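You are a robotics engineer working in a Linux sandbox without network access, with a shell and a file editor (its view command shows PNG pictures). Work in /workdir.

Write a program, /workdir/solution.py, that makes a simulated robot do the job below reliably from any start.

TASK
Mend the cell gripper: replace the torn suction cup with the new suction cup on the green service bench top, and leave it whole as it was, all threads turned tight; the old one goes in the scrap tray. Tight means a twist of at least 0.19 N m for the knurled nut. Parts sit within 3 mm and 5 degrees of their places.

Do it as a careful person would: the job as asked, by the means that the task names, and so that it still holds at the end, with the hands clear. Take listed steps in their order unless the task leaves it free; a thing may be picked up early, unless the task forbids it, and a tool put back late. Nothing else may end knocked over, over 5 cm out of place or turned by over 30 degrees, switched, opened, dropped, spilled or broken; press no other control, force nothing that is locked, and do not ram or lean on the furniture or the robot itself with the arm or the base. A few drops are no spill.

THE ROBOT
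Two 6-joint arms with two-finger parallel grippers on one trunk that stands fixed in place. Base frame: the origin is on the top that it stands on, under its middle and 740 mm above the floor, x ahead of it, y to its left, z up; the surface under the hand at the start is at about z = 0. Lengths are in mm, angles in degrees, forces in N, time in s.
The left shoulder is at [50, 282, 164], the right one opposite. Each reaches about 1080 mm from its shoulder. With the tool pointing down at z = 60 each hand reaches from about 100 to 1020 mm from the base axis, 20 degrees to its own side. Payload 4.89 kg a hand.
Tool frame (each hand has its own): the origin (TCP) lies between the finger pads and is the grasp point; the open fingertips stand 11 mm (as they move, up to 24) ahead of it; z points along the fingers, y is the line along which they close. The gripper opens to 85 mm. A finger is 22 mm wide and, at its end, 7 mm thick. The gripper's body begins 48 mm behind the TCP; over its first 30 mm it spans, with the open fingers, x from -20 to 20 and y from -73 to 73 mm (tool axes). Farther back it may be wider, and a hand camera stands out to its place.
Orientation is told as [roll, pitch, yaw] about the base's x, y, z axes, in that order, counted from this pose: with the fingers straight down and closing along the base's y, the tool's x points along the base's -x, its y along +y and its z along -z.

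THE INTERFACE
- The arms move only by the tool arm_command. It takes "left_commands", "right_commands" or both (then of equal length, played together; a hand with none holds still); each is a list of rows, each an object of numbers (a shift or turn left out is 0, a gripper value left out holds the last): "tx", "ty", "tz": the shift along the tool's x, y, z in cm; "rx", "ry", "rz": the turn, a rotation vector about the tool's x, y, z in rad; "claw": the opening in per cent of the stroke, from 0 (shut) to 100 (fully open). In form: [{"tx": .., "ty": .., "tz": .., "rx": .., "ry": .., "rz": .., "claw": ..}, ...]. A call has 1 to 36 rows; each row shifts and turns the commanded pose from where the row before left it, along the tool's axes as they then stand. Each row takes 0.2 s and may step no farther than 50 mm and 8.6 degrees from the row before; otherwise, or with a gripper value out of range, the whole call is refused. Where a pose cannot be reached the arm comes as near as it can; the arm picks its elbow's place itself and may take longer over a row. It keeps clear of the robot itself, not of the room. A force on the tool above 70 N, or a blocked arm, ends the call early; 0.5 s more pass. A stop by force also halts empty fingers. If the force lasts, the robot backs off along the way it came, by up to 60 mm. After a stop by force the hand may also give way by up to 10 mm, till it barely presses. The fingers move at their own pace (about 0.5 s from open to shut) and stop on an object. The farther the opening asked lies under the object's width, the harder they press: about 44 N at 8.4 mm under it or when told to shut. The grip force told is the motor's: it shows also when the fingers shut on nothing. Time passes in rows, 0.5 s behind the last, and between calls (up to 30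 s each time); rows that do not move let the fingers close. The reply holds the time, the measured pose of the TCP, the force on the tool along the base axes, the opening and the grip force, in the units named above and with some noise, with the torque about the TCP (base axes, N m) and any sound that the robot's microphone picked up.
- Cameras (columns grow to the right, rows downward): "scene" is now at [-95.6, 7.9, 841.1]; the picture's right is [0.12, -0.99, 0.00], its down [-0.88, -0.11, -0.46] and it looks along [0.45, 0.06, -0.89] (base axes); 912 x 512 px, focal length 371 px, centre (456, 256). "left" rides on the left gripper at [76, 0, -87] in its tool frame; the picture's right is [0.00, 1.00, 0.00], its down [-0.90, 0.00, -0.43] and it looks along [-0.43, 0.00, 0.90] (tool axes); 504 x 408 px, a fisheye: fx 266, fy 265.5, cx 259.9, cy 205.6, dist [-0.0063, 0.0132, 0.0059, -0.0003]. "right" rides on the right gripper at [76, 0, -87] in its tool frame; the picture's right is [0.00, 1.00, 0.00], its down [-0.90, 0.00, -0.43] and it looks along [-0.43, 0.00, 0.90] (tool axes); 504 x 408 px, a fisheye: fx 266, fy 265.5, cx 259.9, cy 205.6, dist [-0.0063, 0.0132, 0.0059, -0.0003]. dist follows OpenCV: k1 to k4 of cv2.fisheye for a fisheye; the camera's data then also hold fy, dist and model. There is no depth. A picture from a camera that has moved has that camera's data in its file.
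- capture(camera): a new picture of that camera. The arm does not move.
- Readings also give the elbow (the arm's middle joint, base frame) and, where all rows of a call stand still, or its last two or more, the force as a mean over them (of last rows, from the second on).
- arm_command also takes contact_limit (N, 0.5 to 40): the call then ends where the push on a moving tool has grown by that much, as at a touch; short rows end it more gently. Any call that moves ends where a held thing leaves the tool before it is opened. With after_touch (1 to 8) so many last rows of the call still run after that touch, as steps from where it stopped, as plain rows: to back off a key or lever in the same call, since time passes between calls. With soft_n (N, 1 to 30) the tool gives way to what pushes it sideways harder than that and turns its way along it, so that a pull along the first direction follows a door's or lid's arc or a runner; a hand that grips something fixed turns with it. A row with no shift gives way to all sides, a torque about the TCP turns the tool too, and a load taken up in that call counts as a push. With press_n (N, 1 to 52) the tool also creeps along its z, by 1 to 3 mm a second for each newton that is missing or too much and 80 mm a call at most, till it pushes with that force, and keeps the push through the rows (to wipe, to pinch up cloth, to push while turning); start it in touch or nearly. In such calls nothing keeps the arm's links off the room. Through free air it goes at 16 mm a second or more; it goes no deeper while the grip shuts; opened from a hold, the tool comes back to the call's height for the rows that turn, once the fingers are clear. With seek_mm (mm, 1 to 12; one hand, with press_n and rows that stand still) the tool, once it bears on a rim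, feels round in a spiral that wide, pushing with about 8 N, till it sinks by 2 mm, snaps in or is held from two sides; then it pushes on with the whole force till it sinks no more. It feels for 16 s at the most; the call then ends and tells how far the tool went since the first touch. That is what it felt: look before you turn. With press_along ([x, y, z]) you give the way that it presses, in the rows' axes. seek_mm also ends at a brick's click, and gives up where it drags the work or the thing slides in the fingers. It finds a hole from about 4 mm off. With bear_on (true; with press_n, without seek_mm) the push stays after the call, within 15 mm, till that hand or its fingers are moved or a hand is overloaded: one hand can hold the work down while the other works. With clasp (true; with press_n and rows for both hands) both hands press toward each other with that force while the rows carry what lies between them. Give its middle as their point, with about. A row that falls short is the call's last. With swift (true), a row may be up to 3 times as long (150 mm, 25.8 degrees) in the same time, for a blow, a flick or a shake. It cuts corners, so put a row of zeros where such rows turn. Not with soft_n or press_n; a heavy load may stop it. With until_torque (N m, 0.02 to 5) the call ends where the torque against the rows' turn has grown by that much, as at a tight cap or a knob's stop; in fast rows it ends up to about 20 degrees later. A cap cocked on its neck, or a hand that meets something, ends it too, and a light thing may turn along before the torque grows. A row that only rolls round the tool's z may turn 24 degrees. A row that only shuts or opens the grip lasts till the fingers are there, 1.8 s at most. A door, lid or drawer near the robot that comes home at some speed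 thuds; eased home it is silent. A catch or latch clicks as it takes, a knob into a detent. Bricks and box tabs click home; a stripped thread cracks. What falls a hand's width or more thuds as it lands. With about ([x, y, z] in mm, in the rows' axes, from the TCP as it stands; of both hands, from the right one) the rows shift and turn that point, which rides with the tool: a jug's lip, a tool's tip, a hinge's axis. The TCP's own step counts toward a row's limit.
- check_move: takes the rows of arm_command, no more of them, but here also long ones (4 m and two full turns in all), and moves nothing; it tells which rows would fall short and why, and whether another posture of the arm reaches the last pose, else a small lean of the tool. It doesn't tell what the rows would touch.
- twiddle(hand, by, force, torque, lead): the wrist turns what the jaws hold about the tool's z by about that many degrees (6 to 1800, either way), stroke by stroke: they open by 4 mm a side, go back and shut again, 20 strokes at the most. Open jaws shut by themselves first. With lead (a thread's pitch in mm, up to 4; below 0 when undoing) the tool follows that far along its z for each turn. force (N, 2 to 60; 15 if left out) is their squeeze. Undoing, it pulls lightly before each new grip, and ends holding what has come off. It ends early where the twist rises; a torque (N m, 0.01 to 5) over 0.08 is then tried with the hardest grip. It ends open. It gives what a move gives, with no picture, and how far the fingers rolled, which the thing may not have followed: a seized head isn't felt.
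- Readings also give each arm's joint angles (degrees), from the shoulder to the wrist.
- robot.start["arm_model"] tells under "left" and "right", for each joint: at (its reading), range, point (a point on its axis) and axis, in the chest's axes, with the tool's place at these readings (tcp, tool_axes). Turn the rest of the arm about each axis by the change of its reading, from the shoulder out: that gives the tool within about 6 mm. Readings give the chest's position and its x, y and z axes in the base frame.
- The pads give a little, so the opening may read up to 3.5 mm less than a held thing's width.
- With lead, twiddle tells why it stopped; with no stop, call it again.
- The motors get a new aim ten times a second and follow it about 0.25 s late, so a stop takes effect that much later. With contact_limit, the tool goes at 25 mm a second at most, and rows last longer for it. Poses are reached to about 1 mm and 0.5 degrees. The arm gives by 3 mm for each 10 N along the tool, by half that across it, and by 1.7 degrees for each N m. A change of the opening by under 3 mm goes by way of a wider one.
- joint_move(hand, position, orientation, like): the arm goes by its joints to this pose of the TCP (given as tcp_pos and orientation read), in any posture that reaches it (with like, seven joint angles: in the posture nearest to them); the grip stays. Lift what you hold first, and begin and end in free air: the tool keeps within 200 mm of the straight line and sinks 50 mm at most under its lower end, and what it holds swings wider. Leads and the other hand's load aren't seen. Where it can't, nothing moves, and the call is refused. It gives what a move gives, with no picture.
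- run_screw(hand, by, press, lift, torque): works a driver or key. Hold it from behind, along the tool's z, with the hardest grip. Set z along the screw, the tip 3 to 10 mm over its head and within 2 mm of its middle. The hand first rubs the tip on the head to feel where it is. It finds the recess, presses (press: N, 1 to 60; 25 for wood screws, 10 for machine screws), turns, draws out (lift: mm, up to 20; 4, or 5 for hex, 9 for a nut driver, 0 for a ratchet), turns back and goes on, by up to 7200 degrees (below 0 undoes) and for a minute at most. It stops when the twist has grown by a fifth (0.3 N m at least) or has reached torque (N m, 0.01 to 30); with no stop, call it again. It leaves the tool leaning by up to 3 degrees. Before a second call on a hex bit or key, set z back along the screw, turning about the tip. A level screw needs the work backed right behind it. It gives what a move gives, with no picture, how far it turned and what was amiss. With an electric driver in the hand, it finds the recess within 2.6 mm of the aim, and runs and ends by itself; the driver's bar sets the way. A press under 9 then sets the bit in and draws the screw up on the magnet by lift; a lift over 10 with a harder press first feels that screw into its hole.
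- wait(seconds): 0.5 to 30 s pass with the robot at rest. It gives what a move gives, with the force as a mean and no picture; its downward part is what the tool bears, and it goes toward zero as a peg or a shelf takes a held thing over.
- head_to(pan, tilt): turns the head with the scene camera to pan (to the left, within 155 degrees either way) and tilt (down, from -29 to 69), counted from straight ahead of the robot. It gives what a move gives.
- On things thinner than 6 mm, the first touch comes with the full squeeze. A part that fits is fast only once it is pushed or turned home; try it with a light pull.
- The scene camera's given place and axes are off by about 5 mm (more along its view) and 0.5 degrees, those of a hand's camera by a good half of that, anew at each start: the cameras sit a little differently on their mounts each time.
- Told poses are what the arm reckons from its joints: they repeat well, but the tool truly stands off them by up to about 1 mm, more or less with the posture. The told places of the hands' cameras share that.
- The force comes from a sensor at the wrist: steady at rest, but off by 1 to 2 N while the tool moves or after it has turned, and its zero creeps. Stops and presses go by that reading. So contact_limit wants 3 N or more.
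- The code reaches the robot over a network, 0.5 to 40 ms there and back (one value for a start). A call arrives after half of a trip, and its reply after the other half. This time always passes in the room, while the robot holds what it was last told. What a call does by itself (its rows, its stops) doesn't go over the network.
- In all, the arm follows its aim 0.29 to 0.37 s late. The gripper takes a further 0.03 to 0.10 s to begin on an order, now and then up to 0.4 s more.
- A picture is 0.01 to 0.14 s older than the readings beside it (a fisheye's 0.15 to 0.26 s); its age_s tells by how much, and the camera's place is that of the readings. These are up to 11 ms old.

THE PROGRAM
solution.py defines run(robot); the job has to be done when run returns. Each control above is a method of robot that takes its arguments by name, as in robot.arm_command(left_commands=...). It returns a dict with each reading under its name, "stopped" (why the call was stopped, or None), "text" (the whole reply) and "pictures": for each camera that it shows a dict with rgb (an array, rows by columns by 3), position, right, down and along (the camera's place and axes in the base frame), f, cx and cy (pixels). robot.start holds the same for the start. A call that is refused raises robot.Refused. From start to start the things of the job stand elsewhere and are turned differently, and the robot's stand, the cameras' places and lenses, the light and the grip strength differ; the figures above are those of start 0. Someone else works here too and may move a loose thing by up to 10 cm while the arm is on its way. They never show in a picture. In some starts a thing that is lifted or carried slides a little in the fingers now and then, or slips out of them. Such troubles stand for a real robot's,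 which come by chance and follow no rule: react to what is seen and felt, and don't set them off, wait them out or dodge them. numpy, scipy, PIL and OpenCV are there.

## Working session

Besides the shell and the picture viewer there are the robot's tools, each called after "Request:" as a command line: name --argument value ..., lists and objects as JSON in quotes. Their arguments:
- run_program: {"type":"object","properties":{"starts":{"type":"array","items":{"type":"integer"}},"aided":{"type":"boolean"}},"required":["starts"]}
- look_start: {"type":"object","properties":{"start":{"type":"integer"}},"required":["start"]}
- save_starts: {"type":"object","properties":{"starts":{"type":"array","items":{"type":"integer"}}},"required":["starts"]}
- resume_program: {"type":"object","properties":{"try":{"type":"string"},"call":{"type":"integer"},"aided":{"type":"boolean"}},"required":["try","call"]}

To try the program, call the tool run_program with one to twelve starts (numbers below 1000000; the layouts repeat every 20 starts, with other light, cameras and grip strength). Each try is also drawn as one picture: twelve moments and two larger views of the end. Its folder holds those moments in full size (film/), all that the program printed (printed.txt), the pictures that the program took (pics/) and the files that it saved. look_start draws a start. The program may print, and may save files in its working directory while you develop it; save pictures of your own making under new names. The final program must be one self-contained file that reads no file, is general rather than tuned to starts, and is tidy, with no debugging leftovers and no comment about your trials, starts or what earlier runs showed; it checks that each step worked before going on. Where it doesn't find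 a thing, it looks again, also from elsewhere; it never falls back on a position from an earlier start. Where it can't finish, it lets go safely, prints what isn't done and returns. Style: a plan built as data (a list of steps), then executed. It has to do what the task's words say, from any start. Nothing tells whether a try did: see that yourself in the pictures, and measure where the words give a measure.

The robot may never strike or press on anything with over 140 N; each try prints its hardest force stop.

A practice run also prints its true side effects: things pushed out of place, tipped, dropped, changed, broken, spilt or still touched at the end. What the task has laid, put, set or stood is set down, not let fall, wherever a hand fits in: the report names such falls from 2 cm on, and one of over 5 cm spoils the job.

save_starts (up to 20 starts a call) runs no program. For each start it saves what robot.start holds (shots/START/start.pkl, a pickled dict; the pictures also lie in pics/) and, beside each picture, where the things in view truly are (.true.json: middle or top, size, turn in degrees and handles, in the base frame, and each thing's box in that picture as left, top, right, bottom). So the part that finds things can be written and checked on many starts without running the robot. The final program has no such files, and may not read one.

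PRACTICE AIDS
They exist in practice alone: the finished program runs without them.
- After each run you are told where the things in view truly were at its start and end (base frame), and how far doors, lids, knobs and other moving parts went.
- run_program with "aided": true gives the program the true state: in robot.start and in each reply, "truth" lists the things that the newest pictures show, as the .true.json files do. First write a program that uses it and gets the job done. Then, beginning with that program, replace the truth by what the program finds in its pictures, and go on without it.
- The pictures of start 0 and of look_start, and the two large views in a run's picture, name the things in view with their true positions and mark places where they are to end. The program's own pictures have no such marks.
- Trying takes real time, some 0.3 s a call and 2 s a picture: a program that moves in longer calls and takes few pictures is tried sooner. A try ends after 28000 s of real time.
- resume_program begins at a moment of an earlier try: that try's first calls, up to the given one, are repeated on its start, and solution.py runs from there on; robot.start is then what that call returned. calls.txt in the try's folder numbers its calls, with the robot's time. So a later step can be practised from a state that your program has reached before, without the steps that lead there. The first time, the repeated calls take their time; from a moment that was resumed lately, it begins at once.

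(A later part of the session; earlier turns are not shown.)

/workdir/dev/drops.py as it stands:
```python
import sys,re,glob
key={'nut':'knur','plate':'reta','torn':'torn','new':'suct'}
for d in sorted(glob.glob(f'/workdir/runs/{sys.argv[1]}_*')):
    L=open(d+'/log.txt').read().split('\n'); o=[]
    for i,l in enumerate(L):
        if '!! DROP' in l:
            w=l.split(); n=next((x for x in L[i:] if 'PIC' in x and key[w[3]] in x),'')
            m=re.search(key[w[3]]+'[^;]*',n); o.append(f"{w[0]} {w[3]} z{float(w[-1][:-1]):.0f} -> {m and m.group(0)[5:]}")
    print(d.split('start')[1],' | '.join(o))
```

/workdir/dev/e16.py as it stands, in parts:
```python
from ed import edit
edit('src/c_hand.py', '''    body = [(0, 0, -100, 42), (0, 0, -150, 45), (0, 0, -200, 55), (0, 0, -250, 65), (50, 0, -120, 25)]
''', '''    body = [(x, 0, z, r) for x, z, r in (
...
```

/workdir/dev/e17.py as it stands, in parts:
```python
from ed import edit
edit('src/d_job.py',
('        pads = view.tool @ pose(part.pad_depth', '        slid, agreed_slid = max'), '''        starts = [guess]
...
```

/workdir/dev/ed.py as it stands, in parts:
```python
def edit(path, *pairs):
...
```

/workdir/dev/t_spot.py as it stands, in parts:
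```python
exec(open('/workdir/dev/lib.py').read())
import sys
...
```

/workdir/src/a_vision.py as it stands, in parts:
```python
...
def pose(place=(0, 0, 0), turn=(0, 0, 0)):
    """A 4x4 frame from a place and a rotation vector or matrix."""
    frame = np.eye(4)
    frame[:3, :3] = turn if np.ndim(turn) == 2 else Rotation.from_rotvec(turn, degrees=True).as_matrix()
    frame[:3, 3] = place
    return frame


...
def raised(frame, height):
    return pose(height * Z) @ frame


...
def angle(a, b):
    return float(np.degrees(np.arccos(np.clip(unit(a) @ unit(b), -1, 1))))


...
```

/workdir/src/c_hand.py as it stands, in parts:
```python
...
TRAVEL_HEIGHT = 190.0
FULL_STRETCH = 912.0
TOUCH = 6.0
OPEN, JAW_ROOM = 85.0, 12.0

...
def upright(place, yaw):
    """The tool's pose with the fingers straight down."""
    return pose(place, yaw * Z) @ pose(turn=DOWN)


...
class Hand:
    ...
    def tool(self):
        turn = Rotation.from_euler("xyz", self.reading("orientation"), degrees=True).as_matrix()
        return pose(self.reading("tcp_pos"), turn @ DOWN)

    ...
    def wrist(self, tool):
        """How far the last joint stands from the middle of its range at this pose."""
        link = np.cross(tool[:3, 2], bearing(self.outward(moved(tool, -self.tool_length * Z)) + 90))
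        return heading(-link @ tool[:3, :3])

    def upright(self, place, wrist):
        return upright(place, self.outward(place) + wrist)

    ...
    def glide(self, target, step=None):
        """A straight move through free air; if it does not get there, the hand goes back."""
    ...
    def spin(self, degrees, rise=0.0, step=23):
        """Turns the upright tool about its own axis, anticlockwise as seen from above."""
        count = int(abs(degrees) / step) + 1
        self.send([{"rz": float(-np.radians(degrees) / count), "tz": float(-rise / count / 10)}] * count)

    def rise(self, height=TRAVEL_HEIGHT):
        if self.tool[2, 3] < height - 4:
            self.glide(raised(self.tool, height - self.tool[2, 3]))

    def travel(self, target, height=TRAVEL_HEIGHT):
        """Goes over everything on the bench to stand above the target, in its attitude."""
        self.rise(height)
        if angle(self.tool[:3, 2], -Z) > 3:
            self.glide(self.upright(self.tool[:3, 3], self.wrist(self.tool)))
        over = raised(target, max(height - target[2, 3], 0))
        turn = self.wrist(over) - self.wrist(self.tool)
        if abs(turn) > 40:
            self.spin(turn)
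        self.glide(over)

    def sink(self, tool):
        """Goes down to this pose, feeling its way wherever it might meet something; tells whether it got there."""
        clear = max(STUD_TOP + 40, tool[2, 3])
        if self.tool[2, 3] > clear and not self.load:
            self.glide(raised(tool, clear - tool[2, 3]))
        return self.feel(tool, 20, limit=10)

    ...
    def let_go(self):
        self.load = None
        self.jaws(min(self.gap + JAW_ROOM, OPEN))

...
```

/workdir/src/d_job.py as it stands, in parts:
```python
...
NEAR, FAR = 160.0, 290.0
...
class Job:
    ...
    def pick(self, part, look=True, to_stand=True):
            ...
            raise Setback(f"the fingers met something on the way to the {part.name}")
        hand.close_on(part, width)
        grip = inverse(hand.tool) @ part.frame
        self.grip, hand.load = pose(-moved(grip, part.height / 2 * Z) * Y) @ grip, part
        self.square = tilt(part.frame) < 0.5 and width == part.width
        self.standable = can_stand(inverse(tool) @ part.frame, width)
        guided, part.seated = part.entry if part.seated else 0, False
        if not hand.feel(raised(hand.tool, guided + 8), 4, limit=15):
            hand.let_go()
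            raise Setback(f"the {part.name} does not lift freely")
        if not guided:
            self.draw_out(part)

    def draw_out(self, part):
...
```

View /workdir/runs/032_start216/film.png

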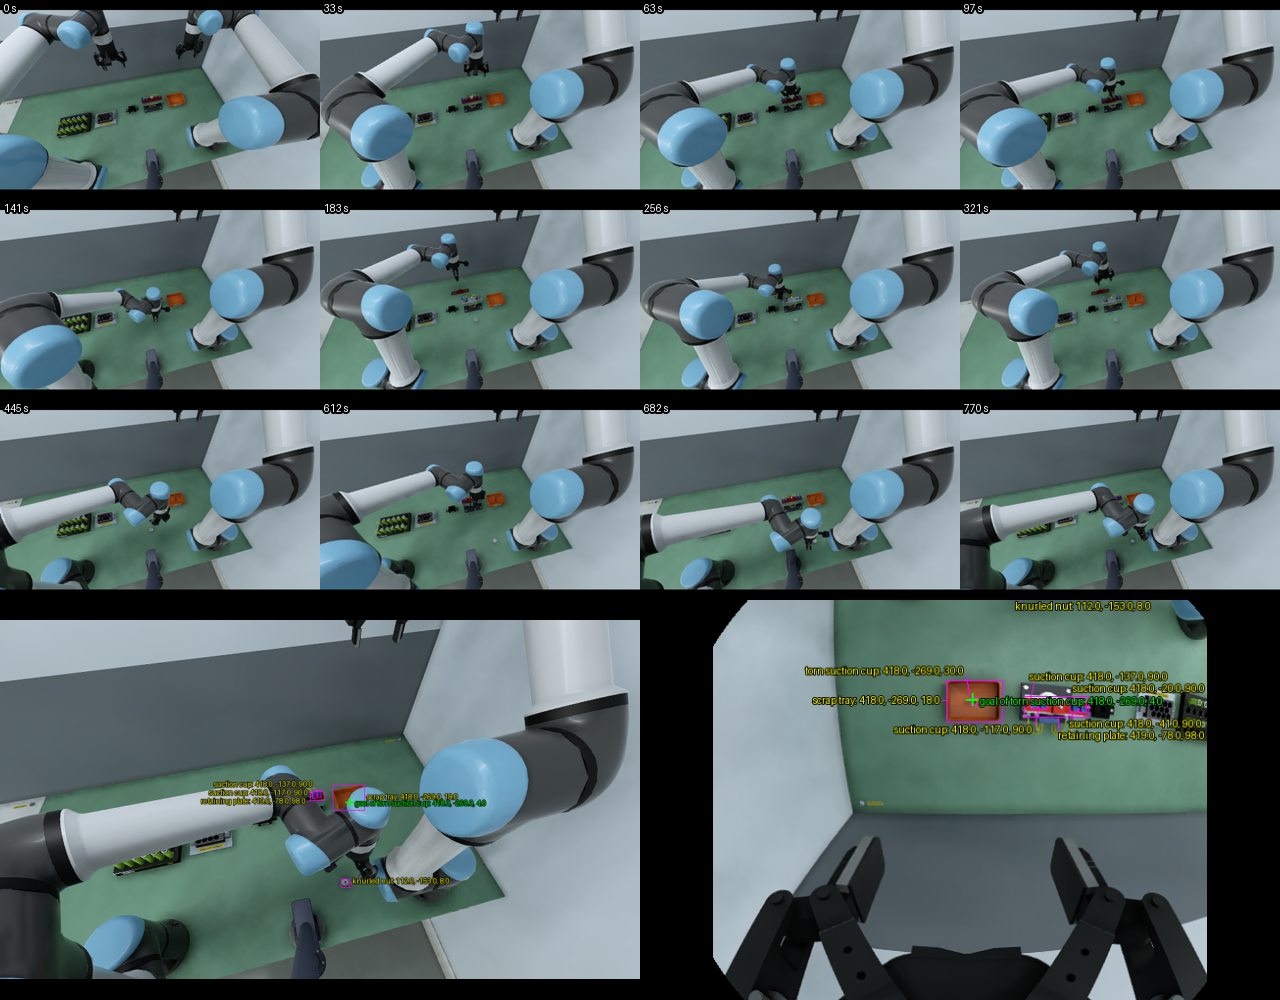

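```bash
cd /workdir && cat dev/lg.sh; dev/lg.sh 032_start216 385 735 | grep -v "fit [12]" | cut -c1-190 | head -230
```

```text
#!/bin/bash
# lg.sh run t0 t1 [grep]
awk -v a=$2 -v b=$3 '$1>=a && $1<=b' /workdir/runs/$1/log.txt | grep -E "${4:-.}" | grep -v -E "^ *[0-9.]+ +(wait|> height|< check_grip|< look_pair)" | sed -E "s/ +/ /g; s/, /,/g; s/'contact_limit'/cl/; s/; the commanded pose.*//; s/\(left hand\)//; s/arm_ l/a/; s/the force on the tool changed by as much as was asked/touch/" | cut -c1-${W:-190}
 387.6 a 6 {cl: 10} [288.0,-75.5,63.1] [-0.3,0.3,-144.4] [-0.2,-0.3,0.2] [0.04,-0.03,-0.01] 38.0 0.0 
 388.6 PIC v032 suct [418,-117,90] t0 y118.0; reta [419,-78,98] t0 y-90.0; knur [288,-77,8] t0 y-44.0; torn [418,-269,30] t0 y-90.0; scra [418,-269,18] t0 y-90.0
 390.7 a 7 {cl: 6.0} [287.1,-75.4,31.9] [0.0,-0.1,-144.4] [0.3,1.0,-0.4] [-0.13,0.03,0.0] 38.0 0.0 
 392.0 a 3 {cl: 6.0} [288.0,-75.7,28.1] [0.2,0.2,-144.8] [-0.6,-0.7,0.1] [0.1,-0.08,0.01] 38.0 0.1 
 393.0 a 1 [288.1,-75.7,28.2] [0.2,0.2,-144.8] [-0.4,-0.9,0.2] [0.11,-0.07,0.01] 25.3 47.2 
 394.3 a 3 {cl: 15} [288.0,-75.2,35.5] [0.2,0.2,-144.8] [0.2,0.3,-1.1] [-0.06,0.02,-0.03] 25.3 47.1 
 394.3 > draw_out . nut
 394.3 GRIP <[-0.4 -0. 28.2] tilt 179.7 yaw 29.8>
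 394.3 > carry . nut [36]
 396.6 a 8 [288.2,-75.1,164.6] [0.2,0.2,-144.8] [0.9,0.0,-0.2] [-0.01,0.12,0.0] 0.0 37.0 ['stopped in row 8 : the held thing left the tool
 396.6 !! carry Setback('the nut slipped out of the fingers')
 396.6 !! start_nut Setback('the nut slipped out of the fingers')
 396.6 SAVED 272 start_nut nut
 396.6 > start_nut . nut
 396.6 > pick . nut
 396.6 > locate . nut
 396.6 > look_pair . [288.2 -75.1 10. ] 160 .
 397.4 a 1 [288.0,-74.9,189.3] [0.3,0.2,-144.8] [-0.9,0.2,0.0] [-0.03,-0.13,-0.02] 0.0 36.7 
 398.9 a 1 [288.0,-74.9,189.5] [0.2,0.2,-144.8] [0.0,0.3,0.3] [-0.05,-0.01,-0.02] 85.1 0.0 
 400.0 a 2 [225.5,-66.1,190.3] [0.2,0.0,-150.0] [0.4,0.8,-0.2] [-0.1,0.05,-0.01] 85.1 0.1 
 400.9 a 1 [224.2,-65.4,159.4] [0.0,-0.1,-150.0] [1.1,0.8,-0.1] [-0.12,0.14,0.0] 85.1 0.1 
 401.9 PIC v033 suct [418,-117,90] t0 y118.0; reta [419,-78,98] t0 y-90.0; knur [282,-31,8] t180 y53.0; torn [418,-269,30] t0 y-90.0; scra [418,-269,18] t0 y-90.0
 403.0 a 2 [265.0,-134.8,159.8] [-0.2,-0.1,-150.0] [-0.1,0.4,-0.1] [-0.07,-0.01,-0.03] 85.1 0.1 
 404.0 PIC v034 suct [418,-117,90] t0 y118.0; reta [419,-78,98] t0 y-90.0; knur [282,-31,8] t180 y53.0; torn [418,-269,30] t0 y-90.0; scra [418,-269,18] t0 y-90.0
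 404.0 > spot . nut [2]
 404.0 < spot <[282.5 -29.8 15.6] tilt 177.0 yaw -3.1>
 404.0 > look_pair . [282.9 -30.2 5.6] 160 .
 405.8 a 1 [264.8,-134.4,189.9] [0.1,-0.1,-150.0] [0.3,-0.2,0.2] [0.03,0.02,-0.03] 85.1 0.0 
 407.1 a 3 [220.1,-20.3,190.3] [0.1,0.0,-149.9] [0.8,-0.9,0.2] [0.14,0.12,-0.01] 85.1 0.0 
 407.9 a 1 [219.4,-20.8,160.1] [-0.1,0.1,-150.0] [0.3,-0.7,0.3] [0.1,0.03,-0.01] 85.1 0.0 
 409.0 PIC v035 suct [418,-117,90] t0 y118.0; reta [419,-78,98] t0 y-90.0; knur [282,-31,8] t180 y53.0; torn [418,-269,30] t0 y-90.0; scra [418,-269,18] t0 y-90.0
 410.1 a 2 [259.1,-90.2,159.5] [-0.3,0.2,-150.0] [-1.1,0.2,-0.1] [-0.04,-0.16,-0.02] 85.1 0.1 
 411.1 PIC v036 suct [418,-117,90] t0 y118.0; reta [419,-78,98] t0 y-90.0; knur [282,-31,8] t180 y53.0; torn [418,-269,30] t0 y-90.0; scra [418,-269,18] t0 y-90.0
 411.1 > spot . nut [2]
 411.1 < spot <[282.4 -29.9 15.3] tilt 178.4 yaw -2.0>
 411.1 < locate [2]
 414.8 a 1 [259.1,-89.8,159.7] [-0.1,0.1,-150.0] [-0.5,-0.6,0.8] [0.08,-0.06,-0.01] 38.0 0.1 
 415.6 a 1 [259.5,-90.3,190.9] [0.0,0.1,-150.0] [0.3,-0.7,0.7] [0.1,0.04,-0.02] 38.0 0.0 
 417.1 a 4 [288.4,-22.9,189.7] [0.2,-25.1,-130.1] [0.3,0.0,0.5] [0.02,-0.01,0.0] 38.0 0.1 
 418.0 a 1 [288.5,-22.4,163.9] [0.0,-25.0,-130.2] [0.5,-0.3,0.5] [0.08,0.04,-0.02] 38.0 0.0 
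 422.7 a 6 {cl: 10} [288.0,-22.2,61.6] [-0.1,-25.0,-130.1] [0.1,0.2,-0.6] [-0.06,0.03,0.01] 38.0 0.1 
 423.7 PIC v037 suct [418,-117,90] t0 y118.0; reta [419,-78,98] t0 y-90.0; knur [222,-31,8] t180 y66.0; torn [418,-269,30] t0 y-90.0; scra [418,-269,18] t0 y-90.0
 423.7 !! pick Setback('the nut is no longer where it was seen')
 423.7 !! start_nut Setback('the nut is no longer where it was seen')
 423.7 SAVED 296 start_nut nut
 423.7 > start_nut . nut
 423.7 > pick . nut
 423.7 > locate . nut
 423.7 > look_pair . [282.2 -30.2 5.4] 160 .
 425.2 a 3 [287.4,-22.6,190.0] [-0.4,-24.9,-129.7] [-0.2,0.8,-0.3] [-0.12,-0.02,0.01] 38.0 0.1 
 426.5 a 1 [287.6,-22.7,190.0] [-0.4,-24.9,-129.7] [-0.1,0.3,-0.6] [-0.07,0.01,-0.01] 85.1 0.0 
 428.0 a 4 [288.1,-22.6,190.6] [0.1,-0.3,-143.1] [-0.8,0.1,-0.5] [-0.03,-0.09,-0.04] 85.1 0.1 
 429.0 a 2 [218.4,-20.2,189.2] [0.1,0.6,-149.8] [-0.8,0.7,-1.2] [-0.12,-0.08,-0.04] 85.1 0.1 
 429.9 a 1 [219.1,-20.7,160.0] [-0.2,-0.2,-150.2] [-0.9,1.0,-1.3] [-0.16,-0.11,-0.01] 85.1 0.1 
 430.9 PIC v038 suct [418,-117,90] t0 y118.0; reta [419,-78,98] t0 y-90.0; knur [222,-31,8] t180 y66.0; torn [418,-269,30] t0 y-90.0; scra [418,-269,18] t0 y-90.0
 432.0 a 2 [258.6,-90.0,159.9] [0.1,0.0,-150.2] [-0.4,1.3,-1.0] [-0.21,-0.03,-0.04] 85.1 0.0 
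 433.0 PIC v039 suct [418,-117,90] t0 y118.0; reta [419,-78,98] t0 y-90.0; knur [222,-31,8] t180 y66.0; torn [418,-269,30] t0 y-90.0; scra [418,-269,18] t0 y-90.0
 433.0 > spot . nut [2]
 433.0 < spot <[222.1 -29.6 15.9] tilt 175.9 yaw 5.1>
 433.0 > look_pair . [222.8 -29.6 5.9] 160 .
 434.8 a 1 [258.7,-89.9,190.3] [0.4,-0.1,-150.2] [-0.8,0.3,-0.9] [-0.06,-0.11,-0.05] 85.1 0.0 
 436.1 a 3 [159.1,-20.5,190.2] [-0.1,-0.1,-150.1] [-0.4,0.1,-1.0] [-0.01,-0.04,-0.04] 85.1 0.1 
 437.0 a 1 [159.7,-19.2,159.7] [-0.3,-0.1,-149.6] [-0.6,0.5,0.0] [-0.08,-0.07,-0.02] 85.1 0.0 
 438.0 PIC v040 suct [418,-117,90] t0 y118.0; reta [419,-78,98] t0 y-90.0; knur [222,-31,8] t180 y66.0; torn [418,-269,30] t0 y-90.0; scra [418,-269,18] t0 y-90.0
 439.1 a 2 [199.3,-89.9,160.4] [-0.1,0.3,-150.1] [-1.1,1.3,-0.8] [-0.22,-0.14,-0.04] 85.1 0.1 
 440.1 PIC v041 suct [418,-117,90] t0 y118.0; reta [419,-78,98] t0 y-90.0; knur [222,-31,8] t180 y66.0; torn [418,-269,30] t0 y-90.0; scra [418,-269,18] t0 y-90.0
 440.1 > spot . nut [2]
 440.1 < spot <[222.4 -29.6 15.3] tilt 178.7 yaw -2.0>
 440.1 < locate [2]
 444.3 a 1 [199.3,-89.9,160.5] [0.1,0.2,-150.1] [-1.2,0.6,-0.7] [-0.11,-0.17,-0.03] 38.0 0.0 
 445.2 a 1 [198.8,-89.6,189.8] [0.2,0.2,-150.1] [-0.8,0.2,-0.8] [-0.04,-0.09,-0.06] 38.0 0.2 
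 446.8 a 5 [229.8,-22.3,190.5] [-0.2,-25.1,-130.1] [-0.1,0.4,-0.1] [-0.05,-0.04,0.01] 38.0 0.1 
 447.7 a 1 [228.6,-22.2,163.6] [-0.1,-24.9,-129.8] [0.6,0.1,-0.1] [-0.04,0.07,-0.03] 38.0 0.0 
 452.4 a 6 {cl: 10} [229.3,-22.1,62.3] [0.0,-24.8,-129.8] [-0.3,0.2,-0.4] [-0.05,-0.03,0.03] 38.0 0.1 
 453.5 PIC v042 suct [418,-117,90] t0 y118.0; reta [419,-78,98] t0 y-90.0; knur [222,-31,8] t180 y66.0; torn [418,-269,30] t0 y-90.0; scra [418,-269,18] t0 y-90.0
 455.6 a 7 {cl: 6.0} [229.3,-21.9,31.6] [0.1,-25.3,-130.4] [0.5,-0.4,0.0] [0.04,0.07,-0.04] 38.0 0.1 
 456.9 a 3 {cl: 6.0} [228.2,-23.0,26.1] [0.0,-24.8,-129.9] [-0.5,0.2,0.2] [-0.03,-0.07,0.03] 38.0 0.0 
 457.9 a 1 [228.4,-23.0,26.5] [0.0,-24.8,-129.9] [0.1,1.2,0.5] [-0.13,-0.02,0.05] 25.3 47.3 
 459.2 a 3 {cl: 15} [228.1,-22.7,33.5] [-0.1,-24.8,-129.8] [-0.2,-0.4,0.1] [0.08,-0.04,-0.02] 25.3 46.5 
 459.2 > draw_out . nut
 459.2 GRIP <[-3.4 -0.1 13.9] tilt 25.9 yaw 55.1>
 459.2 > stand_aside . nut
 459.2 > carry . nut . .
 463.8 a 9 [228.4,-21.7,194.1] [-0.1,-24.8,-129.8] [-0.4,0.4,-0.2] [-0.05,-0.05,0.02] 25.3 47.0 
 465.3 a 4 [228.8,-22.3,194.7] [0.2,-0.3,-143.4] [-0.2,0.1,0.6] [-0.05,-0.01,-0.02] 25.3 47.2 
 466.7 a 4 [228.8,-22.3,194.5] [-0.1,-0.1,-56.9] [-0.3,-2.7,-1.5] [0.31,-0.03,-0.01] 25.3 47.0 
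 469.2 a 9 [199.4,-23.3,194.0] [-0.3,64.2,-70.4] [0.2,-2.7,-1.7] [0.2,0.04,-0.2] 25.3 47.4 
 469.2 < carry <[195.1 -12.9 13. ] tilt 90.0 yaw 19.1>
 475.7 a 8 {cl: 10} [199.1,-23.1,47.2] [0.6,63.9,-69.5] [-0.4,0.1,-0.5] [-0.02,-0.03,-0.03] 25.3 46.8 
 475.7 > check_grip . nut
 476.7 PIC v043 suct [418,-117,90] t0 y118.0; reta [419,-78,98] t0 y-90.0; knur [193,-6,37] t91 y-165.0; torn [418,-269,30] t0 y-90.0; scra [418,-269,18] t0 y-90.0
 476.7 GRIP <[-3.4 -0.1 13.9] tilt 25.9 yaw 55.1>
 476.7 > lower . <[195.1 -12.9 13. ] tilt 90.0 yaw 19.1>
 478.3 a 4 {cl: 6.0} [198.9,-23.8,30.2] [-0.3,64.2,-70.4] [-0.5,-0.1,-1.4] [0.11,0.0,-0.08] 25.3 46.8 
 479.5 a 3 {cl: 6.0} [198.8,-23.7,25.0] [-0.3,64.2,-70.8] [0.2,0.1,0.9] [-0.17,-0.03,0.04] 25.3 46.6 
 481.1 a 6 {cl: 6.0} [199.0,-23.2,22.6] [0.6,64.0,-69.6] [0.8,-0.2,0.4] [0.11,0.09,0.09] 25.3 47.0 ["stopped in row 5 : touch
 481.1 < height_over 0.473
 481.1 > release . nut <[195.1 -12.9 13. ] tilt 90.0 yaw 19.1>
 482.2 a 1 [199.0,-23.1,22.5] [0.6,64.0,-69.6] [1.2,-0.2,-0.6] [0.08,0.09,0.13] 37.2 0.0 
 484.1 a 3 {cl: 15} [198.8,-23.2,52.9] [0.6,63.9,-69.6] [-0.5,0.9,-0.3] [-0.03,0.0,-0.04] 37.2 0.1 
 484.1 > pick . nut
 486.0 a 1 [198.8,-23.2,52.7] [0.6,64.0,-69.6] [-0.4,0.6,0.0] [-0.04,-0.01,-0.05] 38.4 0.2 
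 487.5 a 4 [198.9,-22.3,190.1] [0.6,63.8,-69.6] [-0.6,0.0,0.0] [-0.01,-0.03,-0.09] 38.4 0.0 
 489.9 a 9 [199.2,-22.3,190.3] [-0.2,0.1,-59.8] [-1.0,0.5,0.4] [-0.04,-0.12,0.08] 38.4 0.1 
 491.4 a 4 [187.5,8.2,189.8] [0.3,-24.9,-71.1] [-1.1,1.3,0.5] [-0.05,-0.1,0.16] 38.4 0.1 
 492.3 a 1 [188.6,7.3,163.7] [-0.5,-25.1,-70.7] [-1.2,1.5,0.8] [-0.08,-0.11,0.18] 38.4 0.0 
 496.8 a 5 {cl: 10} [188.1,7.8,67.4] [0.3,-24.9,-71.1] [0.7,-0.3,0.1] [0.04,0.09,-0.03] 38.4 0.0 
 498.9 a 7 {cl: 6.0} [188.2,7.5,35.5] [0.0,-25.2,-70.9] [-0.4,0.8,-0.1] [-0.1,-0.04,0.0] 38.4 0.0 
 500.1 a 3 {cl: 6.0} [188.3,7.5,30.4] [0.0,-25.2,-70.9] [0.6,-0.5,0.4] [0.09,0.08,-0.02] 38.4 0.0 
 501.2 a 1 [188.3,7.5,30.5] [0.3,-24.8,-71.1] [0.0,0.1,0.1] [0.01,-0.05,0.01] 25.3 46.5 
 502.2 a 2 {cl: 15} [188.2,7.4,38.3] [0.3,-24.8,-71.1] [0.2,0.0,-0.5] [0.01,0.04,-0.02] 25.3 46.5 
 502.2 > draw_out . nut
 502.2 GRIP <[-12.2 0. 24.9] tilt 114.8 yaw 107.9>
 502.2 > stand_aside . nut
 502.2 > carry . nut . .
 506.6 a 8 [188.7,7.6,193.7] [-0.2,-24.7,-70.9] [0.5,-0.1,-1.1] [-0.01,0.06,-0.05] 25.3 46.9 
 508.1 a 4 [189.1,7.9,193.6] [0.3,-0.2,-74.6] [0.6,-0.7,-2.1] [0.1,0.07,-0.04] 25.3 46.7 
 510.6 a 9 [175.5,4.4,194.1] [-0.8,65.2,-63.1] [0.6,-1.3,-2.1] [0.19,0.09,-0.15] 25.3 46.3 
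 510.6 < carry <[168. 20. 0.] tilt 0.0 yaw -10.2>
 517.2 a 8 {cl: 10} [175.9,4.5,46.1] [-0.8,65.1,-63.1] [0.1,0.2,0.4] [-0.11,-0.05,0.03] 25.3 46.9 
 517.2 > check_grip . nut
 518.2 PIC v044 suct [418,-117,90] t0 y118.0; reta [419,-78,98] t0 y-90.0; knur [168,20,32] t1 y-77.0; torn [418,-269,30] t0 y-90.0; scra [418,-269,18] t0 y-90.0
 518.2 GRIP <[-11.9 0.4 24.9] tilt 114.8 yaw 108.0>
 518.2 > lower . <[168. 20. 0.] tilt 0.0 yaw -10.2>
 519.8 a 4 {cl: 6.0} [175.8,4.6,30.0] [0.1,64.9,-62.3] [0.2,0.1,-0.4] [-0.02,0.0,0.02] 25.3 47.0 
 521.0 a 3 {cl: 6.0} [175.6,3.5,24.2] [0.0,65.5,-62.9] [-0.4,1.0,-1.1] [0.01,0.01,0.02] 25.3 46.6 
 522.5 a 6 {cl: 6.0} [175.9,4.1,21.4] [-0.2,65.6,-63.1] [0.5,-0.5,0.7] [0.02,0.02,0.02] 25.3 46.4 ["stopped in row 5 : touch
 522.5 < height_over 0.277
 522.5 > release . nut <[168. 20. 0.] tilt 0.0 yaw -10.2>
 523.5 a 1 [175.9,4.1,21.5] [0.7,65.3,-61.7] [-0.1,-0.5,0.1] [0.01,-0.02,-0.04] 37.2 0.1 
 525.4 a 4 {cl: 15} [175.8,4.3,51.3] [0.7,65.2,-61.7] [-0.3,0.3,0.5] [-0.08,-0.06,-0.05] 37.2 0.0 
 525.4 > pick . nut
 525.4 > locate . nut
 525.4 > look_pair . [168. 20. 10.] 160 .
 526.8 a 4 [176.8,5.1,190.7] [0.7,65.0,-61.7] [-0.2,0.2,-0.1] [0.0,-0.01,-0.04] 37.2 0.1 
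 528.1 a 1 [176.6,4.9,190.6] [0.7,65.2,-61.7] [0.8,-0.4,-0.3] [0.06,0.06,0.05] 85.1 0.1 
 530.7 a 9 [176.0,4.8,190.4] [-0.3,0.0,-57.8] [0.0,0.6,0.6] [-0.03,0.02,0.1] 85.1 0.1 
 532.0 a 3 [176.6,4.4,190.1] [-0.2,0.2,-2.4] [0.5,-1.7,-0.4] [0.24,0.09,0.11] 85.1 0.0 
 533.0 a 2 [218.2,-20.0,190.2] [0.3,0.3,-0.1] [0.2,-2.6,-1.3] [0.36,0.05,0.11] 85.1 0.1 
 533.9 a 1 [218.0,-19.8,159.5] [-0.3,-0.1,-0.1] [0.8,-2.2,-0.4] [0.33,0.12,0.12] 85.1 0.0 
 534.9 PIC v045 suct [418,-117,90] t0 y118.0; reta [419,-78,98] t0 y-90.0; knur [168,20,8] t0 y-78.0; torn [418,-269,30] t0 y-90.0; scra [418,-269,18] t0 y-90.0
 536.0 a 2 [217.3,59.4,160.2] [-0.1,-0.3,-0.1] [0.4,-2.2,-1.7] [0.33,0.06,0.11] 85.1 0.1 
 537.1 PIC v046 suct [418,-117,90] t0 y118.0; reta [419,-78,98] t0 y-90.0; knur [168,20,8] t0 y-78.0; torn [418,-269,30] t0 y-90.0; scra [418,-269,18] t0 y-90.0
 537.1 > spot . nut [2]
 537.1 < spot <[167.6 21.1 -0.1] tilt 0.0 yaw -0.7>
 537.1 < locate [2]
 542.8 a 1 [217.2,59.3,160.1] [0.1,-0.3,0.3] [0.8,-2.9,-1.0] [0.42,0.12,0.12] 38.4 0.0 
 543.7 a 1 [217.6,60.4,189.9] [0.1,-0.3,0.3] [0.7,-1.8,-1.6] [0.28,0.13,0.1] 38.4 0.0 
 545.0 a 3 [167.3,20.2,190.3] [0.0,0.0,-21.0] [-0.1,-0.9,0.1] [0.15,0.02,0.1] 38.4 0.2 
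 545.8 a 1 [168.0,22.1,163.9] [0.0,0.1,-20.5] [-0.6,-0.5,-0.1] [0.09,-0.06,0.12] 38.4 0.0 
 550.5 a 6 {cl: 10} [167.5,20.3,63.5] [-0.1,0.0,-20.5] [1.1,-0.5,0.1] [0.08,0.16,0.0] 38.4 0.1 
 551.5 PIC v047 suct [418,-117,90] t0 y118.0; reta [419,-78,98] t0 y-90.0; knur [168,20,8] t0 y-78.0; torn [418,-269,30] t0 y-90.0; scra [418,-269,18] t0 y-90.0
 553.7 a 7 {cl: 6.0} [167.3,20.9,31.8] [0.0,0.1,-21.0] [0.2,-0.3,-0.4] [0.03,0.02,0.01] 38.4 0.0 
 554.9 a 3 {cl: 6.0} [167.9,21.9,27.2] [0.0,0.1,-20.5] [0.2,-0.2,-0.5] [0.03,0.03,0.0] 38.4 0.0 
 556.0 a 1 [167.5,20.8,27.0] [-0.1,0.1,-20.5] [0.0,0.4,-0.2] [-0.07,-0.01,-0.01] 26.0 46.9 
 557.0 a 2 {cl: 15} [168.5,21.5,35.4] [-0.1,0.1,-20.5] [-0.4,-0.1,-1.2] [0.02,-0.05,-0.02] 26.0 46.5 
 557.0 > draw_out . nut
 557.0 GRIP <[-0. 0. 27.] tilt 179.9 yaw 160.2>
 557.0 > carry . nut [36]
 559.8 a 8 [167.5,21.5,189.7] [0.0,0.1,-20.5] [0.6,0.0,0.2] [0.01,0.1,-0.02] 0.0 34.9 ['stopped in row 8 : the held thing left the tool
 559.8 !! carry Setback('the nut slipped out of the fingers')
 559.8 !! start_nut Setback('the nut slipped out of the fingers')
 559.8 SAVED 381 start_nut nut
 559.8 > start_nut . nut
 559.8 > pick . nut
 559.8 > locate . nut
 559.8 > look_pair . [167.5 21.5 10. ] 160 .
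 561.2 a 1 [167.5,21.5,189.6] [-0.1,0.1,-20.5] [0.3,0.1,0.0] [-0.01,0.05,-0.02] 85.1 0.1 
 562.5 a 3 [217.9,-18.7,190.1] [0.2,-0.2,0.1] [0.3,-0.7,-0.5] [0.07,0.03,0.01] 85.1 0.1 
 563.4 a 1 [217.0,-18.4,159.7] [-0.3,0.4,0.1] [-0.2,-0.6,0.1] [0.06,-0.04,0.01] 85.1 0.0 
 564.4 PIC v048 suct [418,-117,90] t0 y118.0; reta [419,-78,98] t0 y-90.0; knur [112,-168,8] t180 y7.0; torn [418,-269,30] t0 y-90.0; scra [418,-269,18] t0 y-90.0
 565.5 a 2 [218.1,60.8,160.5] [-0.2,-0.2,0.1] [0.2,-1.3,-0.9] [0.18,0.01,0.0] 85.1 0.1 
 566.5 PIC v049 suct [418,-117,90] t0 y118.0; reta [419,-78,98] t0 y-90.0; knur [112,-168,8] t180 y7.0; torn [418,-269,30] t0 y-90.0; scra [418,-269,18] t0 y-90.0
 566.5 > spot . nut [2]
 566.5 < spot <[344.1 334.9 1.7] tilt 14.0 yaw -0.8>
 566.5 > look_pair . [342.1 333.5 11.4] 160 .
 570.3 a 1 [217.4,62.0,190.4] [0.0,-0.3,0.1] [0.2,-1.0,-0.9] [0.15,0.03,0.0] 85.1 0.2 
 571.5 a 3 [218.2,61.7,190.3] [0.4,0.0,-61.0] [-0.6,1.7,1.0] [-0.22,-0.06,-0.02] 85.1 0.1 
 573.6 a 7 [379.1,282.1,188.8] [-0.2,0.0,-15.1] [-0.1,0.2,-0.6] [-0.01,-0.02,0.01] 85.1 0.2 
 574.5 a 1 [380.0,282.2,160.3] [0.0,0.1,-15.1] [0.2,0.0,0.7] [0.0,0.02,0.01] 85.1 0.1 
 575.5 PIC v050 suct [418,-117,90] t0 y118.0; reta [419,-78,98] t0 y-90.0; knur [112,-168,8] t180 y7.0; torn [418,-269,30] t0 y-90.0
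 576.6 a 2 [400.7,359.7,159.7] [-0.2,-0.1,-14.6] [-0.2,0.1,0.1] [-0.02,-0.04,0.0] 85.1 0.0 
 577.6 PIC v051 suct [418,-117,90] t0 y118.0; reta [419,-78,98] t0 y-90.0; knur [112,-168,8] t180 y7.0; torn [418,-269,30] t0 y-90.0
 577.6 > spot . nut [2]
 577.6 > look_pair . [342.1 333.5 11.4] 160 .
 579.3 a 1 [400.1,359.2,190.3] [0.0,-0.1,-14.6] [-0.3,-0.3,0.0] [0.04,-0.05,-0.02] 85.1 0.0 
 580.9 a 4 [400.2,359.2,190.1] [0.1,-0.1,72.4] [0.4,-3.5,-2.8] [0.43,0.03,0.01] 85.1 0.0 
 581.7 a 1 [393.8,371.4,189.8] [0.1,0.0,74.8] [0.5,-3.3,-1.9] [0.43,0.05,0.03] 85.1 0.1 
 582.6 a 1 [394.2,371.5,159.8] [-0.1,0.1,74.9] [0.4,-3.8,-2.5] [0.47,0.03,0.03] 85.1 0.1 
 583.6 PIC v052 suct [418,-117,90] t0 y118.0; reta [419,-78,98] t0 y-90.0; knur [112,-168,8] t180 y7.0; torn [418,-269,30] t0 y-90.0
 584.7 a 2 [317.2,391.7,159.9] [-0.5,0.1,75.0] [1.1,-3.3,-2.5] [0.42,0.14,0.03] 85.1 0.0 
 585.8 PIC v053 suct [418,-117,90] t0 y118.0; reta [419,-78,98] t0 y-90.0; knur [112,-168,8] t180 y7.0; torn [418,-269,30] t0 y-90.0
 585.8 > spot . nut [2]
 585.8 > look_pair . [308. -78.2 0. ] 290 [315 360 405]
 586.7 a 1 [316.3,391.8,190.5] [0.0,-0.1,74.9] [0.4,-3.9,-2.8] [0.51,0.04,0.01] 85.1 0.1 
 589.9 a 12 [358.5,-118.2,290.1] [0.2,0.0,0.1] [-0.4,-0.4,-1.2] [0.04,-0.05,0.0] 85.1 0.0 
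 590.8 a 1 [358.8,-118.0,290.2] [-0.4,0.2,0.1] [-0.5,-0.8,-0.8] [0.09,-0.05,0.0] 85.1 0.1 
 591.8 PIC v054 suct [418,-117,90] t0 y118.0; reta [419,-78,98] t0 y-90.0; knur [112,-168,8] t180 y7.0; torn [418,-269,30] t0 y-90.0; scra [418,-269,18] t0 y-90.0
 592.9 a 2 [357.2,-37.6,290.1] [-0.1,-0.4,0.1] [0.2,-1.2,-0.5] [0.16,0.01,0.0] 85.1 0.1 
 593.9 PIC v055 suct [418,-117,90] t0 y118.0; reta [419,-78,98] t0 y-90.0; knur [112,-168,8] t180 y7.0; torn [418,-269,30] t0 y-90.0; scra [418,-269,18] t0 y-90.0
 593.9 > spot . nut [2]
 593.9 < spot <[371.7 -69.3 118.8] tilt 54.8 yaw -5.0>
 593.9 > look_pair . [379.8 -69.3 124.6] 160 .
 596.3 a 4 [429.5,-109.9,190.1] [0.3,0.2,-0.4] [-0.2,-0.9,-0.3] [0.09,-0.04,-0.01] 85.1 0.0 
 597.2 a 1 [430.1,-109.0,160.0] [-0.3,0.2,0.1] [0.3,-0.6,-0.2] [0.07,0.05,0.01] 85.1 0.0 
 598.2 PIC v056 suct [418,-117,90] t0 y118.0; reta [419,-78,98] t0 y-90.0; knur [112,-168,8] t180 y7.0; torn [418,-269,30] t0 y-90.0; scra [418,-269,18] t0 y-90.0
 599.3 a 2 [429.6,-29.8,159.9] [-0.2,-0.1,0.0] [-0.3,-1.2,-0.9] [0.16,-0.05,-0.02] 85.1 0.0 
 600.4 PIC v057 suct [418,-117,90] t0 y118.0; reta [419,-78,98] t0 y-90.0; knur [112,-168,8] t180 y7.0; torn [418,-269,30] t0 y-90.0; scra [418,-269,18] t0 y-90.0
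 600.4 > spot . nut [2]
 600.4 > look_pair . [379.8 -69.3 124.6] 160 .
 601.3 a 1 [430.0,-29.5,190.4] [0.0,-0.1,0.0] [-1.0,-0.8,-0.1] [0.09,-0.15,-0.01] 85.1 0.1 
 602.5 a 3 [430.2,-29.5,190.2] [0.1,-0.1,61.2] [-0.4,-2.7,-2.3] [0.32,-0.08,0.01] 85.1 0.0 
 603.4 a 1 [438.7,-46.7,189.1] [-0.3,-0.3,59.9] [-0.1,-2.9,-2.4] [0.35,-0.04,0.02] 85.1 0.0 
 604.3 a 1 [439.4,-45.7,160.3] [0.0,0.4,59.9] [0.2,-3.4,-2.1] [0.43,0.01,0.04] 85.1 0.2 
 605.3 PIC v058 suct [418,-117,90] t0 y118.0; reta [419,-78,98] t0 y-90.0; knur [112,-168,8] t180 y7.0; torn [418,-269,30] t0 y-90.0; scra [418,-269,18] t0 y-90.0
 606.4 a 2 [370.5,-6.0,160.3] [-0.1,-0.1,59.9] [0.6,-3.1,-1.7] [0.4,0.05,0.02] 85.1 0.1 
 607.4 PIC v059 suct [418,-117,90] t0 y118.0; reta [419,-78,98] t0 y-90.0; knur [112,-168,8] t180 y7.0; torn [418,-269,30] t0 y-90.0; scra [418,-269,18] t0 y-90.0
 607.4 > spot . nut [2]
 607.4 > look_pair . [379.8 -69.3 124.6] 160 .
 608.4 a 1 [370.6,-5.8,190.4] [0.0,-0.1,59.9] [0.1,-2.9,-3.1] [0.35,0.01,0.01] 85.1 0.1 
 610.6 a 8 [370.6,-5.7,190.6] [-0.1,-0.1,-109.6] [-1.1,2.4,2.3] [-0.31,-0.13,-0.04] 85.1 0.1 
 611.9 a 3 [320.1,-92.4,189.2] [-0.1,0.3,-120.0] [-1.0,3.6,2.6] [-0.47,-0.11,-0.02] 85.1 0.0 
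 612.7 a 1 [320.6,-93.2,160.4] [-0.1,0.1,-119.9] [-1.1,3.3,2.0] [-0.42,-0.11,-0.02] 85.1 0.0 
 613.8 PIC v060 suct [418,-117,90] t0 y118.0; reta [419,-78,98] t0 y-90.0; knur [112,-168,8] t180 y7.0; torn [418,-269,30] t0 y-90.0; scra [418,-269,18] t0 y-90.0
 614.9 a 2 [389.7,-132.2,159.5] [-0.2,-0.3,-120.5] [-0.9,3.0,2.9] [-0.39,-0.11,-0.02] 85.1 0.1 
 615.9 PIC v061 suct [418,-117,90] t0 y118.0; reta [419,-78,98] t0 y-90.0; knur [112,-168,8] t180 y7.0; torn [418,-269,30] t0 y-90.0; scra [418,-269,18] t0 y-90.0
 615.9 > spot . nut [2]
 615.9 > look_pair . [528. -78.2 0. ] 290 [135 180 225]
 616.8 a 1 [389.0,-132.7,190.2] [0.1,-0.3,-120.5] [-1.2,3.7,2.2] [-0.47,-0.15,-0.03] 85.1 0.1 
 618.1 a 3 [463.8,-84.9,289.9] [0.0,0.2,-134.5] [-1.1,3.8,3.0] [-0.49,-0.13,-0.05] 85.1 0.1 
```

```bash
cd /workdir && W=260 dev/lg.sh 032_start216 660 718 | grep -v "fit [12]\|PIC" | head -70; python3 dev/drops.py 032 | cut -c1-200 | head -30
```

```text
 663.0 a 12 [355.2,-207.6,288.1] [-0.2,0.5,-135.4] [-0.4,3.8,2.3] [-0.51,-0.02,-0.03] 85.1 0.1 
 663.9 a 1 [356.6,-206.2,290.1] [0.2,-0.1,-134.8] [-0.8,3.2,3.0] [-0.41,-0.09,-0.02] 85.1 0.0 
 666.0 a 2 [412.2,-263.8,290.0] [0.0,0.0,-134.8] [-1.1,3.4,3.1] [-0.45,-0.13,-0.03] 85.1 0.0 
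 667.0 > spot . nut [2]
 667.0 < spot <[ 113.4 -165.2 16.3] tilt 173.7 yaw -1.6>
 667.0 > look_pair . [ 114.5 -165.2 6.3] 160 .
 672.0 a 10 [412.5,-263.8,290.1] [-0.1,0.2,87.1] [1.0,-3.8,-2.6] [0.46,0.12,0.03] 85.1 0.2 
 674.0 a 7 [165.1,-127.5,192.2] [-0.1,-0.1,75.1] [0.1,-3.9,-2.0] [0.51,0.0,0.02] 85.1 0.0 
 674.9 a 1 [166.4,-127.8,159.3] [0.6,-0.1,75.1] [0.5,-4.1,-2.0] [0.51,0.05,0.02] 85.1 0.1 
 677.0 a 2 [88.6,-106.3,160.5] [-0.1,-0.1,75.1] [0.7,-3.8,-2.1] [0.5,0.08,0.02] 85.1 0.1 
 678.0 > spot . nut [2]
 678.0 < spot <[ 112.3 -166.5 15.7] tilt 176.8 yaw -1.6>
 678.0 < locate [2]
 681.6 a 1 [89.1,-106.4,160.3] [0.0,0.3,75.1] [0.5,-3.4,-2.3] [0.42,0.05,0.02] 38.4 0.0 
 682.4 a 1 [88.5,-106.3,189.7] [0.0,0.3,75.1] [0.4,-3.6,-2.9] [0.44,0.03,0.0] 38.4 0.0 
 685.1 a 10 [88.5,-106.4,189.6] [0.3,-0.3,-139.4] [-1.0,3.5,3.6] [-0.44,-0.11,-0.06] 38.4 0.0 
 686.6 a 4 [119.3,-158.8,190.1] [-0.3,-24.5,-130.1] [-0.7,3.6,3.2] [-0.27,-0.16,0.16] 38.4 0.0 
 687.4 a 1 [119.0,-159.9,164.3] [0.1,-25.2,-129.7] [-1.3,3.7,3.3] [-0.25,-0.28,0.19] 38.4 0.0 
 692.2 a 6 {cl: 10} [118.8,-159.2,61.8] [0.1,-25.1,-130.2] [0.4,-0.6,-0.2] [0.06,0.06,-0.04] 38.4 0.1 
 695.1 a 6 {cl: 6.0} [119.2,-159.1,32.3] [0.2,-25.1,-130.2] [0.2,-0.3,-0.5] [0.02,0.03,-0.04] 38.4 0.1 
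 696.4 a 3 {cl: 6.0} [119.3,-159.1,27.1] [0.0,-24.7,-130.1] [0.3,0.2,-0.4] [-0.05,0.06,0.01] 38.4 0.0 
 697.5 a 1 [119.3,-159.0,27.1] [-0.4,-24.9,-129.6] [0.3,1.1,-0.1] [-0.14,0.06,0.03] 25.3 46.9 
 698.7 a 3 {cl: 15} [118.9,-158.9,34.8] [-0.4,-24.8,-129.6] [-0.2,-0.5,0.5] [0.11,-0.06,-0.04] 25.3 46.5 
 698.7 > draw_out . nut
 698.7 GRIP <[-4.5 -0.4 14.7] tilt 26.1 yaw 55.7>
 698.7 > stand_aside . nut
 698.7 > carry . nut . .
 703.0 a 9 [118.9,-159.0,159.4] [-0.4,-24.9,-129.6] [-0.7,-0.3,0.5] [0.05,-0.11,0.02] 0.0 35.0 ['stopped in row 9 : the held thing left the tool
 703.0 !! carry Setback('the nut slipped out of the fingers')
 703.0 !! stand_aside Setback('the nut slipped out of the fingers')
 703.0 !! start_nut Setback('the nut slipped out of the fingers')
 703.0 SAVED 515 start_nut nut
 703.0 > start_nut . nut
 703.0 > pick . nut
 703.0 > locate . nut
 703.0 > look_pair . [ 118.9 -159. 10. ] 160 .
 703.9 a 1 [118.9,-158.9,188.5] [-0.4,-24.8,-129.6] [-1.0,-0.2,0.6] [0.03,-0.16,0.0] 0.0 35.0 
 705.1 a 1 [118.8,-158.9,188.4] [-0.4,-24.9,-129.6] [-0.7,0.1,0.5] [-0.01,-0.13,0.02] 85.1 0.0 
 706.6 a 4 [118.7,-158.9,188.8] [0.0,-0.1,-137.8] [-0.9,-0.4,0.1] [0.02,-0.12,-0.04] 85.1 0.1 
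 708.1 a 9 [118.5,-158.8,188.7] [0.2,0.1,-69.9] [-0.3,-2.0,-0.7] [0.23,-0.05,-0.02] 85.1 0.1 ['left hand out of reach,approached as far as the arm can: row 4 (row 4: the arm would meet the other arm; short by 0.0 mm and 23.0 degrees)']
 709.0 a 19 [118.5,-158.8,188.7] [0.2,0.1,-70.0] [-0.8,-1.8,-0.9] [0.19,-0.13,-0.01] 85.1 0.0 ['left hand out of reach,approached as far as the arm can: row 1 (row 1: the arm would meet the other arm; short by 3.0 mm and 8.0 degrees)']
 709.8 a 19 [118.5,-158.8,188.7] [0.2,0.1,-70.0] [-0.5,-1.7,-1.1] [0.19,-0.07,-0.01] 85.1 0.1 ['left hand out of reach,approached as far as the arm can: row 1 (row 1: the arm would meet the other arm; short by 3.0 mm and 8.0 degrees)']
 710.7 a 1 [118.5,-158.8,188.7] [0.2,0.1,-70.0] [-0.7,-1.8,-0.9] [0.19,-0.1,-0.02] 85.1 0.0 
 710.7 !! look_pair Setback('the arm did not get to its aim')
 710.7 !! locate Setback('the arm did not get to its aim')
 710.7 !! pick Setback('the arm did not get to its aim')
 710.7 !! start_nut Setback('the arm did not get to its aim')
 710.7 SAVED 522 start_nut nut
 710.7 > start_nut . nut
 710.7 > pick . nut
 710.7 > locate . nut
 710.7 > look_pair . [ 118.9 -159. 10. ] 160 .
 711.6 a 7 [118.5,-158.8,188.7] [0.2,0.1,-70.0] [-0.6,-1.9,-0.7] [0.22,-0.08,-0.02] 85.1 0.0 ['left hand out of reach,approached as far as the arm can: row 1 (row 1: the arm would meet the other arm; short by 0.0 mm and 20.0 degrees)']
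 712.5 a 19 [118.5,-158.8,188.7] [0.2,0.1,-70.0] [-0.5,-1.7,-0.9] [0.19,-0.06,-0.01] 85.1 0.1 ['left hand out of reach,approached as far as the arm can: row 1 (row 1: the arm would meet the other arm; short by 3.0 mm and 8.0 degrees)']
 713.3 a 19 [118.5,-158.8,188.7] [0.2,0.1,-70.0] [-0.2,-1.4,-0.7] [0.15,-0.02,-0.01] 85.1 0.1 ['left hand out of reach,approached as far as the arm can: row 1 (row 1: the arm would meet the other arm; short by 3.0 mm and 8.0 degrees)']
 714.2 a 1 [118.5,-158.8,188.7] [0.2,0.1,-70.0] [-0.2,-1.6,-0.6] [0.17,-0.02,-0.01] 85.1 0.1 
 714.2 !! look_pair Setback('the arm did not get to its aim')
 714.2 !! locate Setback('the arm did not get to its aim')
 714.2 !! pick Setback('the arm did not get to its aim')
 714.2 !! start_nut Setback('the arm did not get to its aim')
 714.2 SAVED 526 start_nut nut
 714.2 > start_nut . nut
 714.2 > pick . nut
 714.2 > locate . nut
 714.2 > look_pair . [ 118.9 -159. 10. ] 160 .
 715.1 a 5 [118.5,-158.8,188.7] [0.2,0.1,-70.0] [-0.1,-1.7,-0.9] [0.19,-0.02,-0.01] 85.1 0.1 ['left hand out of reach,approached as far as the arm can: row 1 (row 1: the arm would meet the other arm; short by 0.0 mm and 22.0 degrees)']
 715.9 a 15 [118.5,-158.8,188.7] [0.2,0.1,-70.0] [-0.3,-1.4,-0.9] [0.15,-0.04,-0.01] 85.1 0.1 ['left hand out of reach,approached as far as the arm can: row 1 (row 1: the arm would meet the other arm; short by 4.0 mm and 8.0 degrees)']
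 716.8 a 15 [118.5,-158.8,188.7] [0.2,0.1,-70.0] [-0.5,-1.4,-0.9] [0.14,-0.07,-0.01] 85.1 0.1 ['left hand out of reach,approached as far as the arm can: row 1 (row 1: the arm would meet the other arm; short by 4.0 mm and 8.0 degrees)']
 717.7 a 1 [118.5,-158.8,188.7] [0.2,0.1,-70.0] [-0.5,-1.4,-0.8] [0.14,-0.06,-0.01] 85.1 0.0 
 717.7 !! look_pair Setback('the arm did not get to its aim')
208 
209 
210 
211 
212 
213 
214 
215 
216 
217 
218 
219 
```

```bash
cd /workdir && cat > /tmp/e.py <<'EOF'
import sys; sys.path.insert(0, '/workdir/dev')
from ed import edit
edit('src/c_hand.py',
'''FULL_STRETCH = 912.0
''', '''FULL_STRETCH = 912.0
TURNING_ROOM = 260.0
''',
('''    def travel(self, target''', '''    def sink('''),
'''    def step_out(self):
        """Moves ahead, if need be, to where the hand can turn clear of the trunk and the other arm."""
        if self.tool[0, 3] < TURNING_ROOM - 20:
            self.glide(pose((TURNING_ROOM - self.tool[0, 3]) * X) @ self.tool)

    def travel(self, target, height=TRAVEL_HEIGHT):
        """Goes over everything on the bench to stand above the target, in its attitude."""
        self.rise(height)
        over = raised(target, max(height - target[2, 3], 0))
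        if max(map(angle, self.tool[:3, :3].T, over[:3, :3].T)) > 20:
            self.step_out()
        if angle(self.tool[:3, 2], -Z) > 3:
            self.glide(self.upright(self.tool[:3, 3], self.wrist(self.tool)))
        turn = self.wrist(over) - self.wrist(self.tool)
        if abs(turn) > 40:
            self.spin(turn)
        self.glide(over)

''')
edit('src/d_job.py',
'''        hand.let_go()
        hand.rise(FAR)
''', '''        hand.let_go()
        hand.rise()
        hand.step_out()
        hand.rise(FAR)
''')
EOF
python3 /tmp/e.py && dev/rs.sh 032_start216:515 032_start216:526
```

```text
1481 solution.py
```

Request:
resume_program --try "032_start216" --call 526 --aided true

```text
start 216: the program ran to its end; ended at 1039 s after 247 calls; force stops 0; side effects: none; picture: runs/033_start216/film.png
truly, at the start (base frame, mm): suction cup middle [418.0, -41.0, 90.0], turned -90.0 degrees; suction cup middle [418.0, -20.0, 90.0], turned -90.0 degrees; suction cup middle [479.0, -10.0, 26.0], turned 81.0 degrees; suction cup middle [418.0, -137.0, 90.0], turned -90.0 degrees; retaining plate middle [418.0, -79.0, 98.0], turned -90.0 degrees; knurled nut middle [418.0, -79.0, 115.0], turned -90.0 degrees; torn suction cup middle [418.0, -117.0, 90.0], turned -90.0 degrees; grip scrap top [418.0, -269.0, 4.0], turned -90.0 degrees; scrap tray middle [418.0, -269.0, 18.0], turned -90.0 degrees
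truly, at the end (base frame, mm): suction cup middle [418.0, -41.0, 90.0], turned -90.0 degrees; suction cup middle [418.0, -20.0, 90.0], turned -90.0 degrees; suction cup middle [418.0, -117.0, 90.0], turned 118.0 degrees; suction cup middle [418.0, -137.0, 90.0], turned -90.0 degrees; retaining plate middle [419.0, -78.0, 98.0], turned -89.0 degrees; knurled nut middle [418.0, -79.0, 115.0], turned -42.0 degrees; torn suction cup middle [418.0, -269.0, 30.0], turned -90.0 degrees; grip scrap top [418.0, -269.0, 4.0], turned -90.0 degrees; scrap tray middle [418.0, -269.0, 18.0], turned -90.0 degrees
The cell gripper is mended.
```

```bash
cd /workdir && ls runs/029_start113 | grep -v "^v[0-9]\|^job" ; for f in runs/*/printed.txt; do if grep -q "torn cup slipped" $f; then d=$(dirname $f); echo "$d drops: $(grep -c 'DROP torn' $d/log.txt) slips: $(grep -c 'torn cup slipped' $f)"; fi; done
```

```text
calls.txt
film
film.png
log.txt
pics
printed.txt
solution.py
runs/015_start100 drops: 1 slips: 1
runs/015_start101 drops: 1 slips: 1
runs/015_start102 drops: 1 slips: 1
runs/015_start103 drops: 1 slips: 1
runs/015_start104 drops: 1 slips: 1
runs/015_start105 drops: 1 slips: 1
runs/015_start106 drops: 1 slips: 1
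runs/015_start107 drops: 1 slips: 1
runs/029_start108 drops: 1 slips: 1
runs/029_start109 drops: 1 slips: 1
runs/029_start110 drops: 1 slips: 1
runs/029_start111 drops: 1 slips: 1
runs/029_start112 drops: 1 slips: 1
runs/029_start113 drops: 1 slips: 1
runs/029_start114 drops: 1 slips: 1
runs/029_start115 drops: 1 slips: 1
runs/029_start117 drops: 1 slips: 1
runs/029_start118 drops: 1 slips: 1
runs/029_start119 drops: 1 slips: 1
```

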